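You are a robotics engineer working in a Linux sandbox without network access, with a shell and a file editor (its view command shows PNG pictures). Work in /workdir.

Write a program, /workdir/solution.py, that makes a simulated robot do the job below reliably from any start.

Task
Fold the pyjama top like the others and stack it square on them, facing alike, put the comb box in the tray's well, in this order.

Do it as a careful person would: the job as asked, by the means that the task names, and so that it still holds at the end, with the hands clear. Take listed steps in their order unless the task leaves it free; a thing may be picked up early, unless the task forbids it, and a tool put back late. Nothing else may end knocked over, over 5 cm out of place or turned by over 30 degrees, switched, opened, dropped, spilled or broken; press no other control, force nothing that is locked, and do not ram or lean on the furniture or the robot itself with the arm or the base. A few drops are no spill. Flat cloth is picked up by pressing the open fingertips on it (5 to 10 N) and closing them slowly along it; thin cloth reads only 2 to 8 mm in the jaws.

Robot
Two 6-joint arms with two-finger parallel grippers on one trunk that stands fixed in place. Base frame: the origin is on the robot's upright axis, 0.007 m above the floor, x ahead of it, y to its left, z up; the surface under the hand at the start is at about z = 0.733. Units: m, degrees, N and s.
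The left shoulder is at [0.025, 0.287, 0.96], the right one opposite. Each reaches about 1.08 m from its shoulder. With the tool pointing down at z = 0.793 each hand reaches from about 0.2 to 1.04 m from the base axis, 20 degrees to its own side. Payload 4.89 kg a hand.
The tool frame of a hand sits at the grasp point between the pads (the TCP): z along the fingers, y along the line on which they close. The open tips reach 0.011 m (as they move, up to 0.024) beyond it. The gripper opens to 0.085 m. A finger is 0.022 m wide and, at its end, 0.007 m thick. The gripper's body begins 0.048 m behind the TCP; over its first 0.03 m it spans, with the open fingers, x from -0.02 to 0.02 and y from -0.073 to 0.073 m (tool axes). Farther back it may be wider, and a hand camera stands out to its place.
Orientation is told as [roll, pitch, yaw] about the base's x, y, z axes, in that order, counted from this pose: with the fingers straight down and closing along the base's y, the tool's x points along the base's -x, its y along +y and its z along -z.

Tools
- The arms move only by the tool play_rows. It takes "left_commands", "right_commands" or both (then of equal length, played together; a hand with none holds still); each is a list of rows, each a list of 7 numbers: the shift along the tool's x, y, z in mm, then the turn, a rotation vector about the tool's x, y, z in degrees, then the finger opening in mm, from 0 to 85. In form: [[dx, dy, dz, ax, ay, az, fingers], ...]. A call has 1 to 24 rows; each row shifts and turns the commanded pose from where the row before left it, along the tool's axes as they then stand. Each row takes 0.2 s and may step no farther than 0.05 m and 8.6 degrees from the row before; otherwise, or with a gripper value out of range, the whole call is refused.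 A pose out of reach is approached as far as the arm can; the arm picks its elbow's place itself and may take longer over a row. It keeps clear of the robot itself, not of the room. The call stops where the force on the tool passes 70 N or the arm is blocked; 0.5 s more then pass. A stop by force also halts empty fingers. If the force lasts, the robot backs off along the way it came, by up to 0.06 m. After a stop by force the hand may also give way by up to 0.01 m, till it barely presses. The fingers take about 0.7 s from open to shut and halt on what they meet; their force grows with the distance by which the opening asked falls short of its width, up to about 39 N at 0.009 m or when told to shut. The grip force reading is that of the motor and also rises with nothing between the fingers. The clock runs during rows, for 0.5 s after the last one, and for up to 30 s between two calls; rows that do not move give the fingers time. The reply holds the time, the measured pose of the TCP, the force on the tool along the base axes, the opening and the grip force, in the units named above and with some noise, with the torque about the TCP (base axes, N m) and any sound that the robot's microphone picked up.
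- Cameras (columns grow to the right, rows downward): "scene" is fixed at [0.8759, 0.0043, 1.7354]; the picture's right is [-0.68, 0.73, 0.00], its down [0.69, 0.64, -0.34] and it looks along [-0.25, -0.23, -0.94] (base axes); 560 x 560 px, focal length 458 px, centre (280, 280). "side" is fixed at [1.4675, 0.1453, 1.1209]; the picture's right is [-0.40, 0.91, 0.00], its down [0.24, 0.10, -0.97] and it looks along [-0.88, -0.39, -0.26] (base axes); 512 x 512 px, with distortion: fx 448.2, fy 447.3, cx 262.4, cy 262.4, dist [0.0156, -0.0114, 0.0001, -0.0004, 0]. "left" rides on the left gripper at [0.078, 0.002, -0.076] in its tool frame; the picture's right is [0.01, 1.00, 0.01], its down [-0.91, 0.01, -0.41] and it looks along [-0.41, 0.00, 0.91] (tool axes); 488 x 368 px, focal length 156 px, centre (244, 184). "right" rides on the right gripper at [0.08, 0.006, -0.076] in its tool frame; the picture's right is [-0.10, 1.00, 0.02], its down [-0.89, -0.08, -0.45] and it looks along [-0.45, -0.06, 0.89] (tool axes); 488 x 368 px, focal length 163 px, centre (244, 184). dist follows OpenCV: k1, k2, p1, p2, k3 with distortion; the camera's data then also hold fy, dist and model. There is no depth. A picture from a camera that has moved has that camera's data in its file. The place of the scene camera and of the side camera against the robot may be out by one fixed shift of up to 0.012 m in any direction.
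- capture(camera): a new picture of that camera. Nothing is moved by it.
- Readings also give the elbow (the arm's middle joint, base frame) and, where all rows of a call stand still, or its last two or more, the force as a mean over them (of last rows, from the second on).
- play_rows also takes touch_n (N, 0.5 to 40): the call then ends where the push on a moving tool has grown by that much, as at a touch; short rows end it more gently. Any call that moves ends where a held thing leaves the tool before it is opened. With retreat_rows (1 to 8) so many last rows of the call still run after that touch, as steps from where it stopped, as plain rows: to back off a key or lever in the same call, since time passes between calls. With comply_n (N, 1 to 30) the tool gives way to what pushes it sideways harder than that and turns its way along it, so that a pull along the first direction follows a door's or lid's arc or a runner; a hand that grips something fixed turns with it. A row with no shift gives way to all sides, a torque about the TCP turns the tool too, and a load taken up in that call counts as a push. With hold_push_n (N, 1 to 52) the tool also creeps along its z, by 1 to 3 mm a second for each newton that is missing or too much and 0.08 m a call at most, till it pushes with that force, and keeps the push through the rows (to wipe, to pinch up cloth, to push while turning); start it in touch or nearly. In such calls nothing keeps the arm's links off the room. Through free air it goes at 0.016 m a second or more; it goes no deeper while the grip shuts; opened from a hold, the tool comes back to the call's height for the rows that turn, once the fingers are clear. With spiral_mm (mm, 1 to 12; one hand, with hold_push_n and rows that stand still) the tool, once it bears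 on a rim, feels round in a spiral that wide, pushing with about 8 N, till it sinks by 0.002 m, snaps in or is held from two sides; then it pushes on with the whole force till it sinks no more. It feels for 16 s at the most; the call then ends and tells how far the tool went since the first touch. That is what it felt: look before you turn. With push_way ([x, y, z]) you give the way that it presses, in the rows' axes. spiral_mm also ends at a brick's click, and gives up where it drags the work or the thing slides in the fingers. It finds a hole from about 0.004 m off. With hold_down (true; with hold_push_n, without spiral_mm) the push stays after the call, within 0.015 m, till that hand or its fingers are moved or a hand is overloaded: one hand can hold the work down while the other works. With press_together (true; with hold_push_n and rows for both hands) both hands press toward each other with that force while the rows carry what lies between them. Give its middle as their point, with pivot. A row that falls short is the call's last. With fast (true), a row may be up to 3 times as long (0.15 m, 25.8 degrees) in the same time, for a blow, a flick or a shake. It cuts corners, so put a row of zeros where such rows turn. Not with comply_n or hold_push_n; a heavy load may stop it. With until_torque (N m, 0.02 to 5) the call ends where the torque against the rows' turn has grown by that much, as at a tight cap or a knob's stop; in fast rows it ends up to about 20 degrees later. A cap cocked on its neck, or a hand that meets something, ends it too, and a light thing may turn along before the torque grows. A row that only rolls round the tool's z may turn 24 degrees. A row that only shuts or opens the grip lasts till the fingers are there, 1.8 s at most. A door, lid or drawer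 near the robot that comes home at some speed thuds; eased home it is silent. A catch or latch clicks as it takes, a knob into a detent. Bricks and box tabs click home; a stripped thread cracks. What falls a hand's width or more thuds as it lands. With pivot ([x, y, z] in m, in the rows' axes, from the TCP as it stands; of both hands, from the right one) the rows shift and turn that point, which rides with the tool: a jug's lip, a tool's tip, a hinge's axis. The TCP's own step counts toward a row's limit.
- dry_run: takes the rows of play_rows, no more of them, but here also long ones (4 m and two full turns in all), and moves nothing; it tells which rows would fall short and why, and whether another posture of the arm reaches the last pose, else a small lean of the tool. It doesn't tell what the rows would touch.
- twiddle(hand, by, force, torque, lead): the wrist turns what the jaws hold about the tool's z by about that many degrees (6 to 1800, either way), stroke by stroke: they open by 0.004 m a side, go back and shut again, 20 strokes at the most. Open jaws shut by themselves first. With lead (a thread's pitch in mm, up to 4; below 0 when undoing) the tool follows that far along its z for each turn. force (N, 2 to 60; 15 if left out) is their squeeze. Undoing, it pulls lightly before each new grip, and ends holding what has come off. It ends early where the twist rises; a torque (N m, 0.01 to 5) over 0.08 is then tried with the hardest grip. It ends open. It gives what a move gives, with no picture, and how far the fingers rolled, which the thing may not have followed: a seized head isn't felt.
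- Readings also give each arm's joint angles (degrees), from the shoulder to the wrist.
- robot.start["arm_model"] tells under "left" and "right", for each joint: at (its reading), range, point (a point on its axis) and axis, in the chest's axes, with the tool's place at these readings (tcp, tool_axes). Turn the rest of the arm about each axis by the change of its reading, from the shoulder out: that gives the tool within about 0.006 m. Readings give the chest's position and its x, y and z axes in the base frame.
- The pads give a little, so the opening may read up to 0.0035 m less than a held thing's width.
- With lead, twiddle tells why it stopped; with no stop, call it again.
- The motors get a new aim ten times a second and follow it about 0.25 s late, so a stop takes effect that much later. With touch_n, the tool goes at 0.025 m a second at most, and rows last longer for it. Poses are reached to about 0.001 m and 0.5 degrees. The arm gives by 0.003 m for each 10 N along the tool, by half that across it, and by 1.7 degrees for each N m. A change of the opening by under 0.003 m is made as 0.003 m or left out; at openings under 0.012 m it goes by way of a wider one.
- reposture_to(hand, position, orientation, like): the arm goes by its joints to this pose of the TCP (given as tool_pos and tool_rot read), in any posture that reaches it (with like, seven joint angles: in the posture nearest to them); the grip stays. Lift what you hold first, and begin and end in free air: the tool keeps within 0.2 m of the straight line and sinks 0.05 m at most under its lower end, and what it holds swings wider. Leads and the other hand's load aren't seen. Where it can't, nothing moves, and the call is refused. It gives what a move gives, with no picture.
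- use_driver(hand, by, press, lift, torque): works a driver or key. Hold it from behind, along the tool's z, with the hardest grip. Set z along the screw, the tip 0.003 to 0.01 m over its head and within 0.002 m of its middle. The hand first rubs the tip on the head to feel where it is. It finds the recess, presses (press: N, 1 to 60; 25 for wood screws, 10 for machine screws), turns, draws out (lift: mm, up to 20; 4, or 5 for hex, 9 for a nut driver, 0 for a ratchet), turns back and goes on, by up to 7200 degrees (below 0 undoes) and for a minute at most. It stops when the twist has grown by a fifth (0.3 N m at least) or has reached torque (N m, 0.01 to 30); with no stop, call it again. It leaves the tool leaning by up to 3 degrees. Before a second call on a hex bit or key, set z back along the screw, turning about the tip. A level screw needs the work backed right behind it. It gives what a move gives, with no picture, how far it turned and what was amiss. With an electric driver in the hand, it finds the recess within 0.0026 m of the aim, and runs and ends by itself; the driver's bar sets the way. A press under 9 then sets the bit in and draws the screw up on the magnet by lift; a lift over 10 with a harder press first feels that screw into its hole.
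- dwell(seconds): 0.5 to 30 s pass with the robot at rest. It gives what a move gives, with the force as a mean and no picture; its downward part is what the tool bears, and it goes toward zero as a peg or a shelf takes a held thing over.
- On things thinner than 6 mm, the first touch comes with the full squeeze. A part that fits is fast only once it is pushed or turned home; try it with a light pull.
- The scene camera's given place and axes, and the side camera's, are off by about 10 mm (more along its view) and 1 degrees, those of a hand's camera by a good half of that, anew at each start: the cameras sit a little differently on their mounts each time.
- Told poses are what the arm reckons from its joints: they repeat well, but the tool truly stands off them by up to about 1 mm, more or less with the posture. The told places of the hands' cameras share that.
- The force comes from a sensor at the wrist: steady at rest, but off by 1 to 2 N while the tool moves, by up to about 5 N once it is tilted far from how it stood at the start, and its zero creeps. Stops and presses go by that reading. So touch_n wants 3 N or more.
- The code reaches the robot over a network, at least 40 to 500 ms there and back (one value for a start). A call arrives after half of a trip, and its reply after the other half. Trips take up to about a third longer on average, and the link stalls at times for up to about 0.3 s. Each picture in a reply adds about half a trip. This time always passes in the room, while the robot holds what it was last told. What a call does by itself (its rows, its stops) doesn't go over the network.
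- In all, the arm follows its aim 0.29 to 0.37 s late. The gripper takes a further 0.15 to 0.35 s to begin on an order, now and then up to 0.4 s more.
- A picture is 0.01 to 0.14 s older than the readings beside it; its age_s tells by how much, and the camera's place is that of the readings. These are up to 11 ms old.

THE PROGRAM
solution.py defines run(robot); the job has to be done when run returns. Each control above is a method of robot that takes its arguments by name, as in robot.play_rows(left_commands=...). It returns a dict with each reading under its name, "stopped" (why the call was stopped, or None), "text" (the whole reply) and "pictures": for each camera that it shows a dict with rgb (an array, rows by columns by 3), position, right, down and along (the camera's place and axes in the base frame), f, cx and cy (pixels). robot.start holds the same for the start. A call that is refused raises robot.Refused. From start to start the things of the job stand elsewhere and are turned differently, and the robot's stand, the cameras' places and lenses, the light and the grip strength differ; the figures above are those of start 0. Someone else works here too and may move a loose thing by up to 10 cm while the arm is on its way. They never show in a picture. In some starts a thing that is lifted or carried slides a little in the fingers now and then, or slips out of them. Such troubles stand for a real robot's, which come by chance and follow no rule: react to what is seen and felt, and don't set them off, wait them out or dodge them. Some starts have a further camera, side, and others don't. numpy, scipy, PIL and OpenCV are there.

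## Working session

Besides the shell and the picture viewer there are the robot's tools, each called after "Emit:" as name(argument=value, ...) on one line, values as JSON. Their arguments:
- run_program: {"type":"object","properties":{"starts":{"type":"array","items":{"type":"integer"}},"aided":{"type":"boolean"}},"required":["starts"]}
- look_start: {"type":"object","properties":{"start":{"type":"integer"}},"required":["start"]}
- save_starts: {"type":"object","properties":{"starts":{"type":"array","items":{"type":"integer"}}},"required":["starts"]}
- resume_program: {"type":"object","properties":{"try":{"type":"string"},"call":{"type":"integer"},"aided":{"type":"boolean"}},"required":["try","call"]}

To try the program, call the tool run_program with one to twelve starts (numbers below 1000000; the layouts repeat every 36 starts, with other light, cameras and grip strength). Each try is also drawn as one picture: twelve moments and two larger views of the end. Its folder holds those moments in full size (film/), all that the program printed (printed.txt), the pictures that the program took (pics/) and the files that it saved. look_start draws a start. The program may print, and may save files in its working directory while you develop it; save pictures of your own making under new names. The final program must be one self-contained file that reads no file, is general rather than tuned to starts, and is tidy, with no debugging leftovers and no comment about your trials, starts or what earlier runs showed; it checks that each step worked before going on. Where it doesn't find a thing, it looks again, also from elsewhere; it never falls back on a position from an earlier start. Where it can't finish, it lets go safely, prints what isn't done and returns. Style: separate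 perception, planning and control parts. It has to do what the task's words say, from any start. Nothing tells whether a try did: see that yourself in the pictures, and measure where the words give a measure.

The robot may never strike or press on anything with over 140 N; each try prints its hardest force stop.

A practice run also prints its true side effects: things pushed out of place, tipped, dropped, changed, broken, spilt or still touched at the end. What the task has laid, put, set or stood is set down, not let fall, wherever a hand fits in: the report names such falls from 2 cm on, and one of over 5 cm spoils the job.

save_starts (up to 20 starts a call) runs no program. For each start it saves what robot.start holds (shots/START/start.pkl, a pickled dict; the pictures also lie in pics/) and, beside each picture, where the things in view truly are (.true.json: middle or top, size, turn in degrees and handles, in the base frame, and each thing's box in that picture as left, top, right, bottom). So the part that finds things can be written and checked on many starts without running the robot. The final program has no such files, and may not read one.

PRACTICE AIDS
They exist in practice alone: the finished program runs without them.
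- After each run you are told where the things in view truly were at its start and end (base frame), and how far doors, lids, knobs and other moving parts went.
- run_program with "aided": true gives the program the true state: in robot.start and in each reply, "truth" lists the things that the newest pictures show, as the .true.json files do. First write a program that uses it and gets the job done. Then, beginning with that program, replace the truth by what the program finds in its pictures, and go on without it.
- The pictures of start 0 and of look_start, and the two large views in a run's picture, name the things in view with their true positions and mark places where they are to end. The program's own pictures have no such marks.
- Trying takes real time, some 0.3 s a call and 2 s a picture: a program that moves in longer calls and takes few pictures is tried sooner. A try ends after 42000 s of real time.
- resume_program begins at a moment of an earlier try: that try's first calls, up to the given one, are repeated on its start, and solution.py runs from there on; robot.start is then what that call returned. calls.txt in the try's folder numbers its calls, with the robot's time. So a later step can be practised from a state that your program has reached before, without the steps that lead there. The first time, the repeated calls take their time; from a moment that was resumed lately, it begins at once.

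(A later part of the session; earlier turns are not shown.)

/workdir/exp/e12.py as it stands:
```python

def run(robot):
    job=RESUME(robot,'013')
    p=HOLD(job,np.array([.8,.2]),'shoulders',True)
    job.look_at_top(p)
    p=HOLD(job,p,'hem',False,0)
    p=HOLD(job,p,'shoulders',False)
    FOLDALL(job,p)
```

View /workdir/view/a.png

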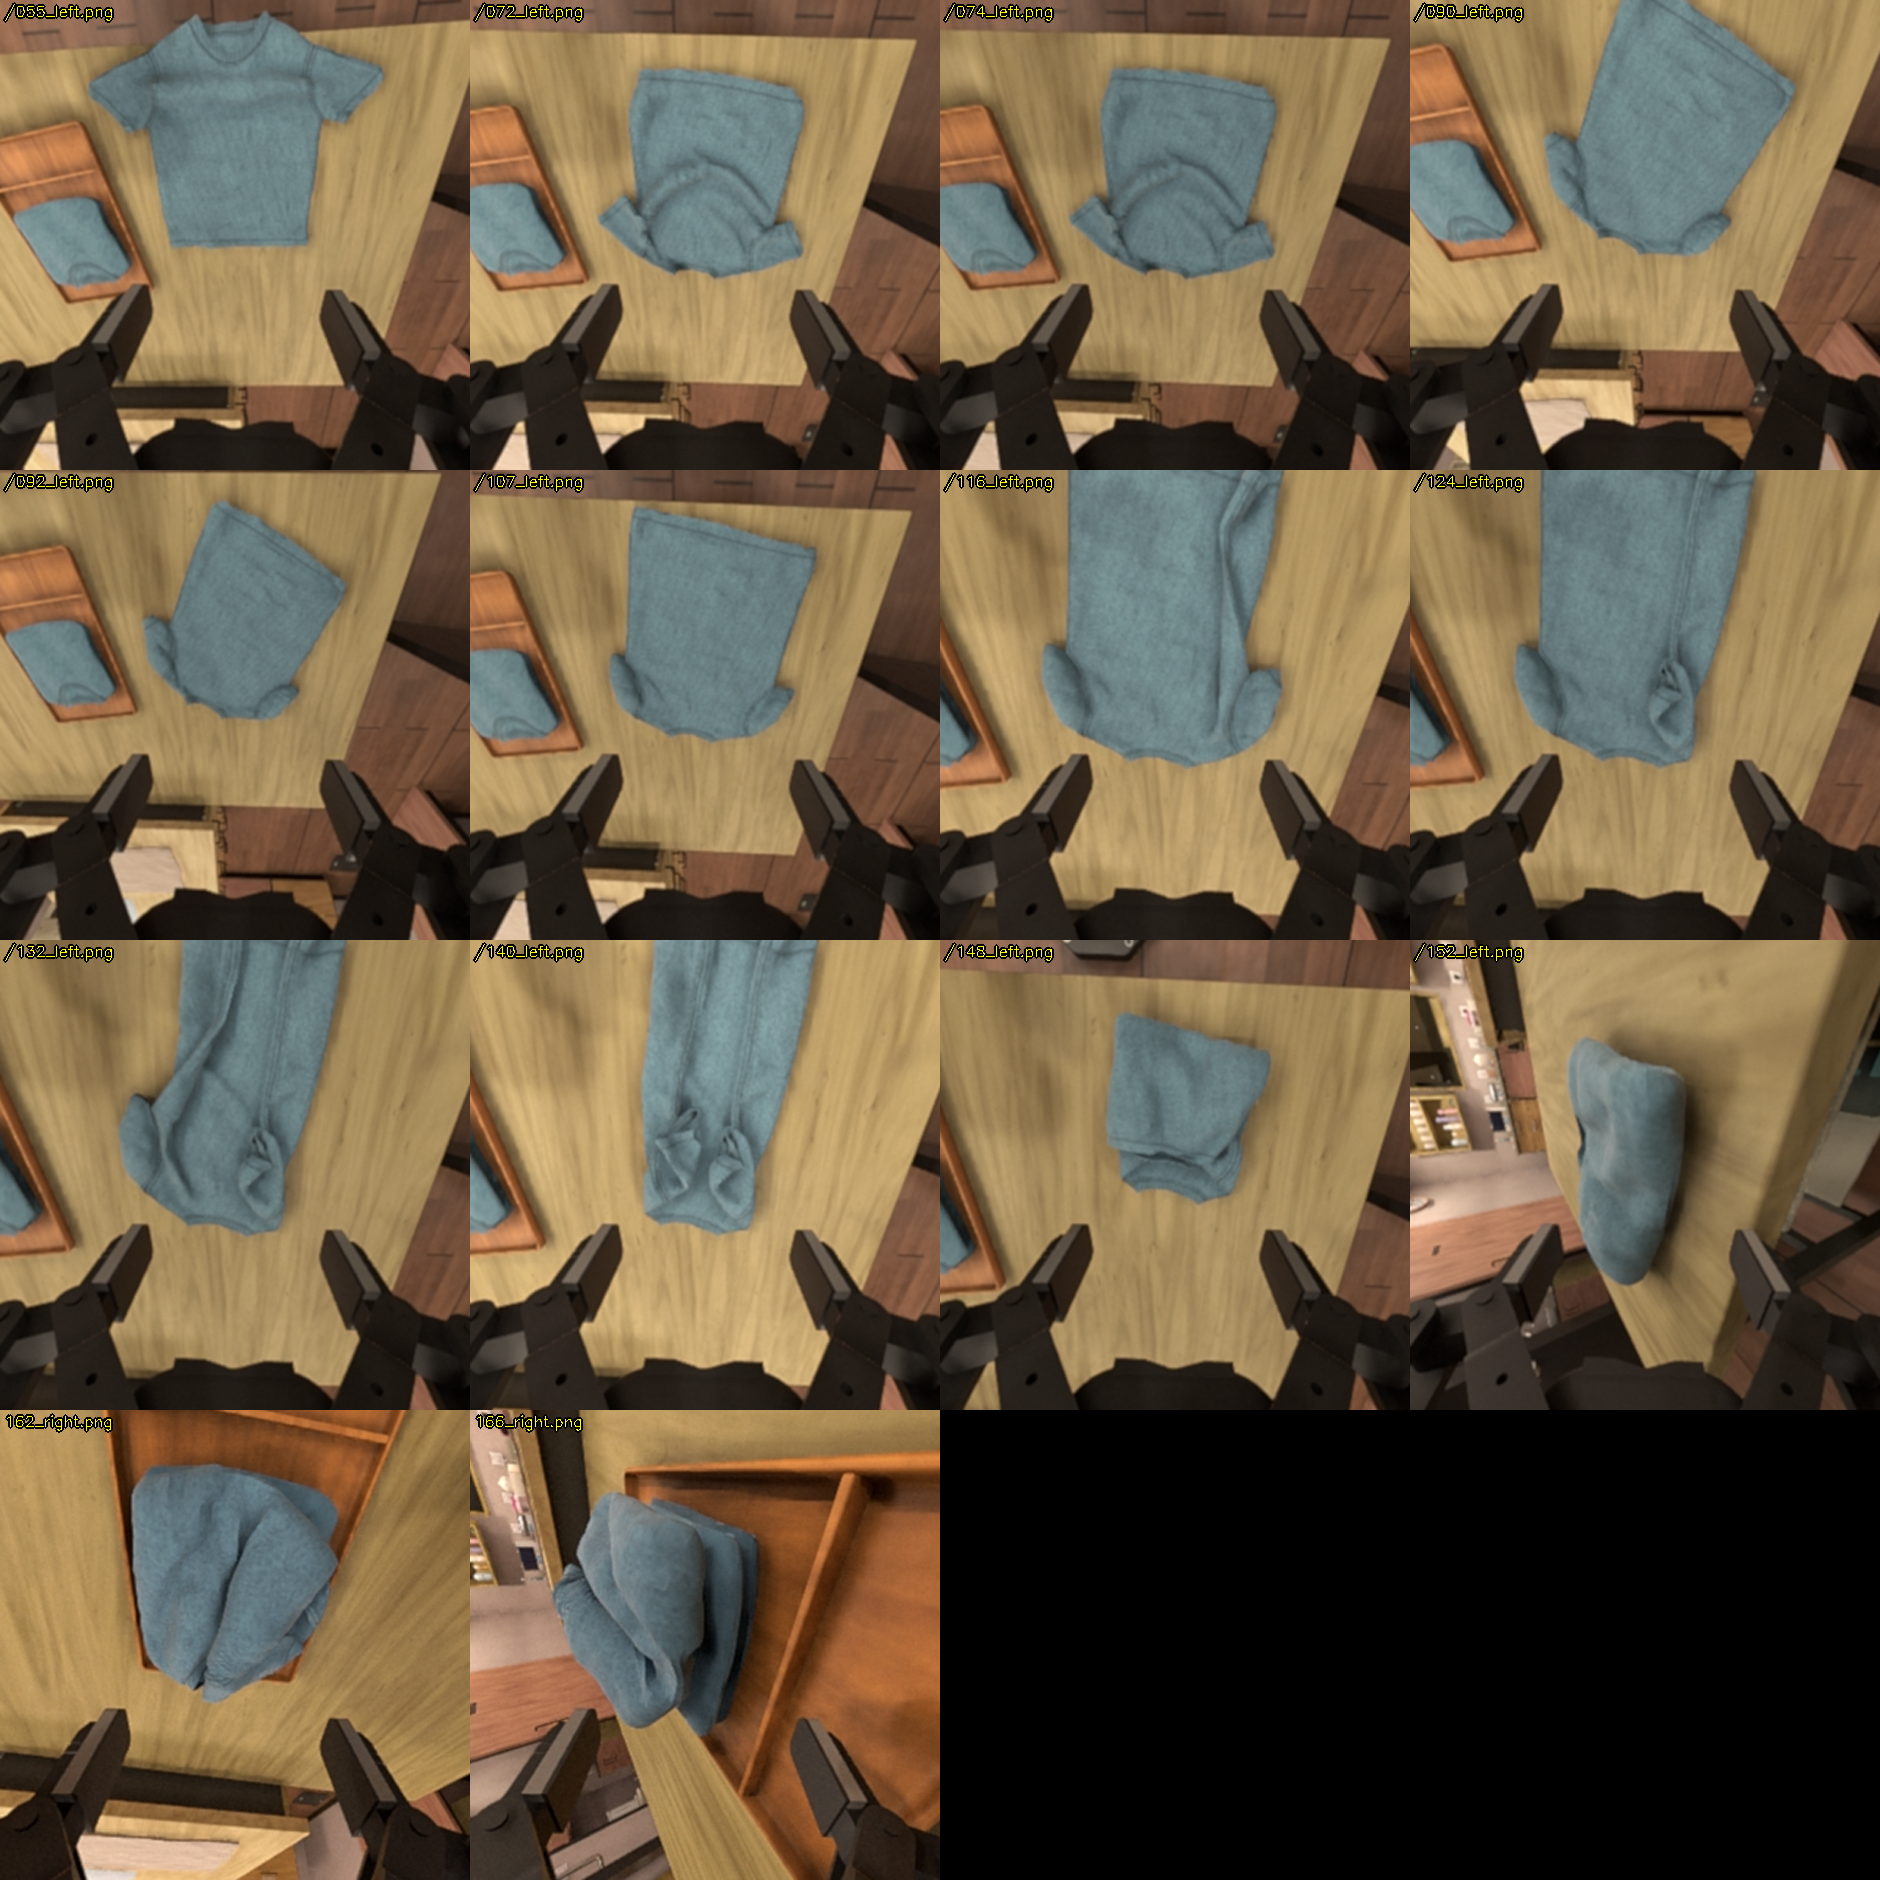

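```bash
cd /workdir && wc -l src/*.py exp/dev.py exp/e12.py && cat src/46_fold.py src/64_skills.py
```

```text
  119 src/00_head.py
  139 src/10_view.py
   94 src/12_calib.py
  113 src/14_things.py
  154 src/20_cloth.py
  105 src/40_kin.py
  191 src/42_room.py
  120 src/44_spread.py
   90 src/46_fold.py
  105 src/60_arms.py
   35 src/62_eyes.py
  117 src/64_skills.py
   65 src/80_job.py
   78 exp/dev.py
    8 exp/e12.py
 1533 total


# =====================================================================================
# Planning: folds, and the way onto the pile
# =====================================================================================

@dataclass
class Stroke:
    """One hand pinches the cloth, carries it through some aims, and lets it go."""
    hand: str
    pinch: Pinch
    aims: list


class Folder:
    """Plans the strokes that fold the top and that take it to the pile."""

    BITE = 0.025   # how far from the cloth's edge the fingertips hold it
    LOOP = 0.007   # the cloth that the round of a fold takes up
    LEAN = 40
    ARC = 0.09

    def __init__(self, planner):
        self.planner, self.z = planner, planner.table.z

    def _reaching(self, hand, tips, axes):
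        """The aim for these fingertips, tilted outward from these axes as far as reach needs; and that tilt."""
        reach = self.planner.reach[hand]
        for tilt in range(0, 80, 3):
            aim = Aim.tips_at(tips, turn_about(-at(across(reach.outward(tips))), tilt) @ axes)
            if reach.slack(aim.pos, aim.axes[:, 2]) > 0.015:
                break
        return aim, tilt

    def _best(self, grip, path, **options):
        """The cheapest stroke of either hand. A path gives fingertips and axes for a hand and its pinch."""
        choices = []
        for hand in HANDS:
            reach = self.planner.reach[hand]
            for pinch in self.planner.pinches(hand, grip, **options):
                aims, tilts = zip(*(self._reaching(hand, *pose) for pose in path(hand, pinch)))
                rolls = np.array([reach.roll(aim.pos, aim.axes) for aim in (pinch.aim, *aims)])
                if (np.abs(rolls).max() < reach.ROLL_LIMIT and np.abs(np.diff(rolls)).max() < 120
                        and all(self.planner.clear(hand, aim, 0.0) for aim in aims)):
                    choices.append((pinch.cost + max(tilts) / 100 + self.planner.distance(hand, aims[-1].pos), Stroke(hand, pinch, aims)))
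        return min(choices, key=lambda choice: choice[0], default=(0, None))[1]

    def fold(self, place, crease, height, drag=0.0):
        """Turn the edge at this place over a crease, whose first axis points to that edge, and lay it at this height.

        With drag, the cloth is first drawn that far along.
        """
        out, aside = crease.local(place) - (self.BITE, 0.0)
        way, part = heading(crease.angle), np.linspace(0, 1, 5 + int(out / 0.02))[1:]
        spots = np.column_stack([drag + out * np.cos(np.pi * part) + self.LOOP * part,
                                 min(0.8 * out, self.ARC) * np.sin(np.pi * part) + height * part, part])
        if drag:
            spots = np.vstack([(out, 0.015, 0.0), (out + drag, 0.025, 0.0), spots])

        def path(hand, pinch):
            skew = wrap(bearing(-pinch.inward) - crease.angle)
            return [(at(crease.place((x, aside)), self.z + z),
                     turn_about(-at(across(way)), self.LEAN * np.clip(2 * part - 0.8, 0, 1))
                     @ turn_about(UP, -2 * skew * part) @ pinch.aim.axes) for x, z, part in spots]

        return self._best(Grip(place, way), path, skew=30)

    def transfer(self, edge, depth, face_up, pile):
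        """Hang a folded top by the middle of its folded edge, and lay it on the pile with its front up.

        The edge is a frame whose first axis points into the top.
        """
        goal = Frame(pile.place((-depth / 2, 0.0)), pile.angle)
        held = 0.03
        hang = depth - held
        high = pile.z + hang + 0.05

        def path(hand, pinch):
            turn = wrap(goal.angle - edge.angle + (0 if face_up else 180))
            if abs(turn) > 90 and turn * self.planner.reach[hand].roll(pinch.aim.pos, pinch.aim.axes) > 0:
                turn -= 360 * np.sign(turn)
            up = [(edge.place((x, 0)), z, 0, 0) for x, z in ((0.045, self.z + 0.04), (0.08, self.z + 0.12), (0.12, high))]
            over = [(up[-1][0] * (1 - part) + pile.centre * part, high, 20 * part, turn * part) for part in (0.25, 0.5, 0.75, 1.0)]
            down = [(goal.place((x, 0)), pile.z + z, lean, turn) for x, z, lean in
                    ((depth, hang + 0.03, 35), (depth - 0.01, hang, 40), (0.7 * depth, 0.75 * hang, 45),
                     (0.4 * depth, 0.42 * hang, 50), (held, 0.016, 50))]
            return [(at(place, z), turn_about(-at(across(heading(goal.angle))), lean) @ turn_about(UP, turned) @ pinch.aim.axes)
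                    for place, z, lean, turned in up + over + down]

        return self._best(Grip(edge.origin, -heading(edge.angle)), path, skew=0, opening=55)


# =====================================================================================
# Control: handling cloth
# =====================================================================================

class Hands:
    """The moves that cloth is handled with. Each raises Trouble where it does not work."""

    def __init__(self, arms, planner):
        self.arms, self.planner, self.z = arms, planner, planner.table.z

    def go(self, *legs, **options):
        stopped = self.arms.move(*legs, **options)
        if stopped:
            raise Trouble(stopped)

    def holds_cloth(self, hand):
        return 0.0004 < self.arms.width(hand) < 0.02

    def carry(self, holds, lean=0.0, brisk=False):
        self.go(*self.planner.route(holds, lean, 0.08 if brisk else 0.044)[1:], fast=brisk)
        if not all(map(self.holds_cloth, holds[0].hands)):
            raise Trouble("the cloth slipped out")

    def hold(self, hands):
        return Hold.of({hand: self.arms.pose(hand) for hand in hands}, self.arms.reach, self.z)

    def fly(self, aims):
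        """Bring these empty hands to their aims and any other out of the way, one after the other if they would meet."""
        leg = {hand: aims.get(hand) or self.planner.rest(hand) for hand in HANDS}
        rest = {hand: self.planner.rest(hand) for hand in HANDS}
        ways = [[leg]] + [[{hand: goal[hand]}, leg] for goal in (leg, rest) for hand in HANDS] + [[rest, leg]]
        while ways:
            way = ways.pop(np.argmax([min(0.0, *map(self.planner.gap, self.arms.preview(way))) for way in ways]))
            if not (stopped := self.arms.move(*way, fast=True)):
                return
            if self.arms.reading["stopped"]:
                break
        raise Trouble(stopped)

    def pinch(self, pinches):
        """Press the open fingertips on the cloth, and sweep the outer one along the table up to the inner one."""
        aims = {hand: pinch.aim for hand, pinch in pinches.items()}
        self.fly({hand: self.planner.above(hand, aim) for hand, aim in aims.items()})
        self.go({hand: aim.shifted(0.014 * UP) for hand, aim in aims.items()}, {**aims, "rows": 2})
        for hand, aim in aims.items():
            shut = Aim(self.arms.pos(hand) + at(pinches[hand].inward) * aim.opening / 2000, opening=0)
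            self.arms.move({hand: shut, "rows": 5}, {hand: Aim()}, hold_push_n=7, push_way=np.round(-aim.axes[2], 3).tolist())
            if not self.holds_cloth(hand):
                raise Trouble(f"the {hand} hand caught no cloth")

    def rise(self, hands, height, opening=None):
        return {hand: self.planner.above(hand, replace(self.arms.pose(hand), opening=opening), height) for hand in hands}

    def release(self, hands):
        """Open a little and draw the fingers up out of the cloth."""
        self.go(*[{**self.rise(hands, height, 26), "rows": rows} for height, rows in ((0.006, 3), (0.012, 2), (0.1, 2))])

    def put_down(self):
        """After trouble: lower whatever cloth the hands hold onto the free part of the table, and let go."""
        hands = [hand for hand in HANDS if self.holds_cloth(hand)]
        if hands and (hold := self.hold(hands)).height > 0.04:
            places = Grid(hold.frame.origin, 0.5, 0.02).places().reshape(-1, 2)
            tips = {hand: places + hold.tips(hand)[:2] - hold.frame.origin for hand in hands}
            worth = np.min([np.minimum(self.planner.room(tips[hand]), 1.08 - self.planner.distance(hand, tips[hand]))
                            for hand in hands], axis=0) - 0.2 * length(places - hold.frame.origin)
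            over = replace(hold, frame=Frame(places[np.argmax(worth)], hold.frame.angle))
            if len(hands) == 1:
                other = HANDS[hands == ["left"]]
                self.arms.move(self.rise([other], 0.06, 26), {other: self.planner.rest(other)}, fast=True)
            self.arms.move(*self.planner.route([hold, over, replace(over, height=0.05)])[1:])
        low = [hand for hand in HANDS if self.arms.opening[hand] < 20 or self.hold([hand]).height < 0.08]
        if low:
            self.arms.move({**self.rise(low, 0.008, 30), "rows": 4}, self.rise(low, 0.12))

    def stretch(self, hold):
        """Draw the hands apart until the cloth between them is taut. Gives the width at which it is just straight."""
        wide = self.planner.route([replace(hold, width=max(0.48, hold.width + 0.01))])[0]
        self.arms.move(wide, touch_n=3.5)
        return self.hold(HANDS).width - 0.014

    def hang_and_lay(self, hanging):
        """Lift the top clear, shake it out, and lower it while drawing it back, so that it comes to lie stretched out."""
        self.pinch(hanging.pinches)
        self.go(self.rise(hanging.pinches, 0.07))
        low = self.hold(hanging.pinches)
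        hold = replace(low, width=max(low.width - 0.02, 0.0), twists=hanging.twists or low.twists)
        plan = lambda: self.planner.lay(hold, hanging.drapes_for(hold.width))[1:]
        way, lean = plan()
        if not way:
            raise Trouble("there is no room to lay the top")
        hold = replace(way[-1].toward(way[0], 0.3), height=0.5 if hold.width else 0.56)
        self.carry(*self.planner.lift(low, hold), brisk=True)
        poses = {hand: self.arms.pose(hand) for hand in hold.hands}
        self.go(*[{hand: pose.shifted(-drop * UP) for hand, pose in poses.items()} for drop in (0.09, 0) * 2], fast=True)
        if hold.width:
            hold = replace(hold, width=self.stretch(hold))
            way, lean = plan()
            if not way:
                raise Trouble("there is no room to lay the top")
        LOG('lay', hanging.name, way[-1], 'run', length(way[0].frame.origin - way[-1].frame.origin), 'top', way[0].height, lean)
        self.carry([hold, replace(way[0], height=way[0].height + 0.04)] + way, lean)
        self.release(hold.hands)
        return (way[0].frame.origin + way[-1].frame.origin) / 2

    def stroke(self, stroke):
        """Pinch, carry, and slide the opened fingers back off the cloth."""
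        hand, end = stroke.hand, stroke.aims[-1]
        self.pinch({hand: stroke.pinch})
        self.go(*[{hand: aim} for aim in stroke.aims[:-1]], {hand: end, "rows": 2})
        if not self.holds_cloth(hand):
            raise Trouble("the cloth slipped out")
        PEEK(self)
        opening = 1000 * self.arms.width(hand) + 18
        self.go(*[{hand: self.planner.above(hand, end.shifted(-back * end.axes[:, 2], opening), up), "rows": rows}
                  for back, up, rows in ((0.004, 0.003, 3), (0.01, 0.004, 2), (0.04, 0.008, 2), (0.04, 0.07, 1))])
```

```bash
cd /workdir && cat src/80_job.py exp/dev.py exp/e12.py
```

```text
# =====================================================================================
# The job
# =====================================================================================

class Job:
    """The steps of the job. Each looks first, and looks again to see that it worked."""

    def __init__(self, robot):
        self.arms = Arms(robot)
        self.eyes = Eyes(self.arms)
        self.pattern = Pattern()

    def survey(self):
        views = self.eyes.survey()
        self.table = self.eyes.table
        tray = find_tray(views, self.table)
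        grid = Grid(self.table.centre, self.table.size - 0.02, 0.002, self.table.angle)
        box = find_box(views, grid, self.table.z, tray.rim.outside(grid.places()) > 0.005)
        self.planner = Planner(self.arms.reach, self.table, tray, box)
        self.hands = Hands(self.arms, self.planner)
        KEEP('survey', views=views, table=self.table, tray=tray, box=box, errors=self.eyes.errors)
        return find_top(views, self.table, tray)[0].centre

    def look(self, place, distance, hand="left", roll=0.0):
        self.hands.fly({hand: self.planner.viewpoint(hand, place, distance, roll)})
        return self.eyes.view(hand)

    def look_at_top(self, place):
        views = []
        for distance, roll in ((0.45, 0), (0.53, 0), (0.53, 60), (0.53, -60)):
            views.append(self.look(place, distance, roll=roll))
            shape, whole = find_top(views, self.table, self.planner.tray)
            if whole:
                break
            place = shape.centre if shape else place
        if not shape:
            raise Trouble("the top is not on the table")
        KEEP('look', views=views)
        return shape

    def face_up(self, lie):
        if lie.score < 0.55 or lie.collar() is None:
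            return None
        views = [self.look(lie.frame.place((0.32, 0.0)), 0.24)]
        clarity = neckline(views, lie, self.table.z)
        KEEP('neck', views=views, frame=lie.frame, clarity=clarity)
        return bool(clarity > 0.025)

    def spread(self, place):
        spreader = Spreader(self.planner)
        for _ in range(8):
            lie = self.pattern.fits(self.look_at_top(place))[0]
            face_up = self.face_up(lie)
            LOG('area', lie.shape.area, 'score', lie.score, 'face up', face_up, lie.frame)
            if spreader.tried[-1:] == ["hem"] and lie.score > 0.8 and face_up is False:
                return lie
            hanging = spreader.choose(lie, face_up)
            try:
                place = self.hands.hang_and_lay(hanging)
            except Trouble as trouble:
                LOG('TROUBLE', trouble)
                self.hands.put_down()
                place = lie.shape.centre

import time, pickle, os, json
_T0=time.time(); _N=[0]
def START(): return int(os.getcwd().split('start')[-1].split('_')[0])
def LOG(*a):
    with open('log.txt','a') as f:
        with np.printoptions(precision=3,suppress=True,linewidth=200,legacy='1.25'): print(f'{time.time()-_T0:5.0f}',*[round(float(x),4) if isinstance(x,(float,np.floating)) else x for x in a],file=f)
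def DBG(*a,**k): LOG('   ',*a,k)
def SAY(a):
    r=a.reading
    LOG(f"      #{a.robot.n} t={r['clock']} stop={r['stopped']}",'OUT OF REACH' if 'out of reach' in r['text'] else '',*[f"{h[0]}:{r[h+'_tool_pos']}{r[h+'_tool_rot']} F{r[h+'_contact_force']} w{r[h+'_grip_width']} g{r[h+'_grip_force']}" for h in HANDS])
    if 'out of reach' in r['text']: LOG('      TEXT',[l for l in r['text'].split('\n') if 'reach' in l])
def _plain(x):
    if isinstance(x,View): return ('View',{**x.__dict__,'rgb':x.rgb.astype('u1')})
    if isinstance(x,(list,tuple)): return [_plain(y) for y in x]
    if isinstance(x,dict): return {k:_plain(v) for k,v in x.items()}
    if hasattr(x,'__dict__'): return (type(x).__name__,_plain(x.__dict__))
    return x
def KEEP(tag,**k):
    _N[0]+=1; k['truth']=Spy.me.truth; k['call']=Spy.me.n; LOG('keep',_N[0],tag,'open',[x.get('lies_open') for x in Spy.me.truth or [] if x['name']=='blue pyjama top'])
    pickle.dump(_plain(k),open(f'k{_N[0]:02d}_{tag}.pkl','wb'))
class Spy:
    def __init__(s,r): s.r=r; s.n=0; s.start=r.start; s.Refused=r.Refused; s.truth=None; Spy.me=s
    def __getattr__(s,name):
        def f(**k):
            s.n+=1; x=getattr(s.r,name)(**k)
            if name=='capture': s.truth=x.get('truth')
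            return x
        return f
def _obj(x):
    if isinstance(x,tuple):
        o=object.__new__(globals()[x[0]]); o.__dict__.update(x[1] if x[0]=='View' else _obj(x[1]))
        if x[0]=='View': o.rgb=o.rgb.astype('f4')
        return o
    if isinstance(x,list): return [_obj(y) for y in x]
    if isinstance(x,dict): return {k:_obj(v) for k,v in x.items()}
    return x
def RESUME(robot,run):
    job=Job(Spy(robot)); S=_obj(pickle.load(open(f'/workdir/runs/{run}_start{START()}/k01_survey.pkl','rb')))
    job.table=job.eyes.table=S['table']; job.eyes.errors=S['errors']
    job.planner=Planner(job.arms.reach,job.table,S['tray'],S['box']); job.hands=Hands(job.arms,job.planner)
    return job
def PEEK(hands): pass
def SNAP(job,place,d=.33):
    v=job.look(place,d); KEEP('look',views=[v])
    return find_top([v],job.table,job.planner.tray)[0]
def SIDE(job,place,hand='left',z=0):
    r=job.arms.reach[hand]; p=at(place-.14*r.outward(place),job.table.z+.05+z)
    job.hands.fly({hand:Aim(p+.1*UP,r.leaning(p,60,90),85)}); job.arms.move({hand:Aim(p)},fast=True); job.eyes.view(hand)
    job.arms.move({hand:Aim(p+.1*UP)},fast=True)
def HOLD(job,place,name,face_up,pick=None):
    lie=job.pattern.fits(job.look_at_top(place))[0]; S=Spreader(job.planner); spot={'hem':Pattern.HEM,'shoulders':Pattern.SHOULDER}[name]
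    hg=next(h for s in(1,-1) if (h:=S.by_spots(lie,face_up,name,(spot*(1,s),spot*(1,-s)))[0]))
    if pick is not None: hg.drapes=[hg.drapes[pick]]
    return job.hands.hang_and_lay(hg)
def FOLDALL(job,place,w=.077):
    F=Folder(job.planner); pile=job.planner.tray.pile
    hand=min(HANDS,key=lambda h:job.planner.distance(h,pile.centre))
    lie=job.pattern.fits(job.look_at_top(place))[0].centred(); f=lie.frame; LOG(f,lie.collar())
    for side in (1,-1):
        crease=Frame(f.place((0,side*w)),f.angle+90*side)
        job.hands.stroke(F.fold(f.place(lie.edge((.075,0),(0,side))),crease,.012))
        s=SNAP(job,f.place((.19,0))); lie=replace(lie,shape=s)
        job.hands.stroke(F.fold(s.extreme(heading(f.angle+112*side),f.place((.25,side*.19)),.04).place,crease,.016))
        s=SNAP(job,f.place((.19,0))); lie=replace(lie,shape=s)
    hem,neck=lie.edge((.1,0),(-1,0)),lie.edge((.25,0),(1,0))
    up=job.planner.distance('left',f.place(neck))<job.planner.distance('left',f.place(hem))
    near,far=(neck,hem) if up else (hem,neck)
    crease=Frame(f.place((hem+neck)/2),f.angle+(0 if up else 180))
    drag=np.clip(job.planner.distance('left',f.place(far))-.8,0,.15); LOG('drag',drag,hem,neck)
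    job.hands.stroke(F.fold(f.place(near),crease,.024,drag))
    s=SNAP(job,crease.place((drag-.09,0)))
    SIDE(job,s.centre)
    lie=Lie(s,Frame(s.centre,crease.angle+180),1)
    a,b=lie.edge((0,0),(-1,0)),lie.edge((0,0),(1,0)); LOG(a,b)
    job.hands.stroke(F.transfer(Frame(lie.frame.place(a),lie.frame.angle),b[0]-a[0],up,pile))
    KEEP('pile',views=[job.look(pile.centre,.3,hand)])
    SIDE(job,pile.centre,hand,.03)

def run(robot):
    job=RESUME(robot,'013')
    p=HOLD(job,np.array([.8,.2]),'shoulders',True)
    job.look_at_top(p)
    p=HOLD(job,p,'hem',False,0)
    p=HOLD(job,p,'shoulders',False)
    FOLDALL(job,p)
```

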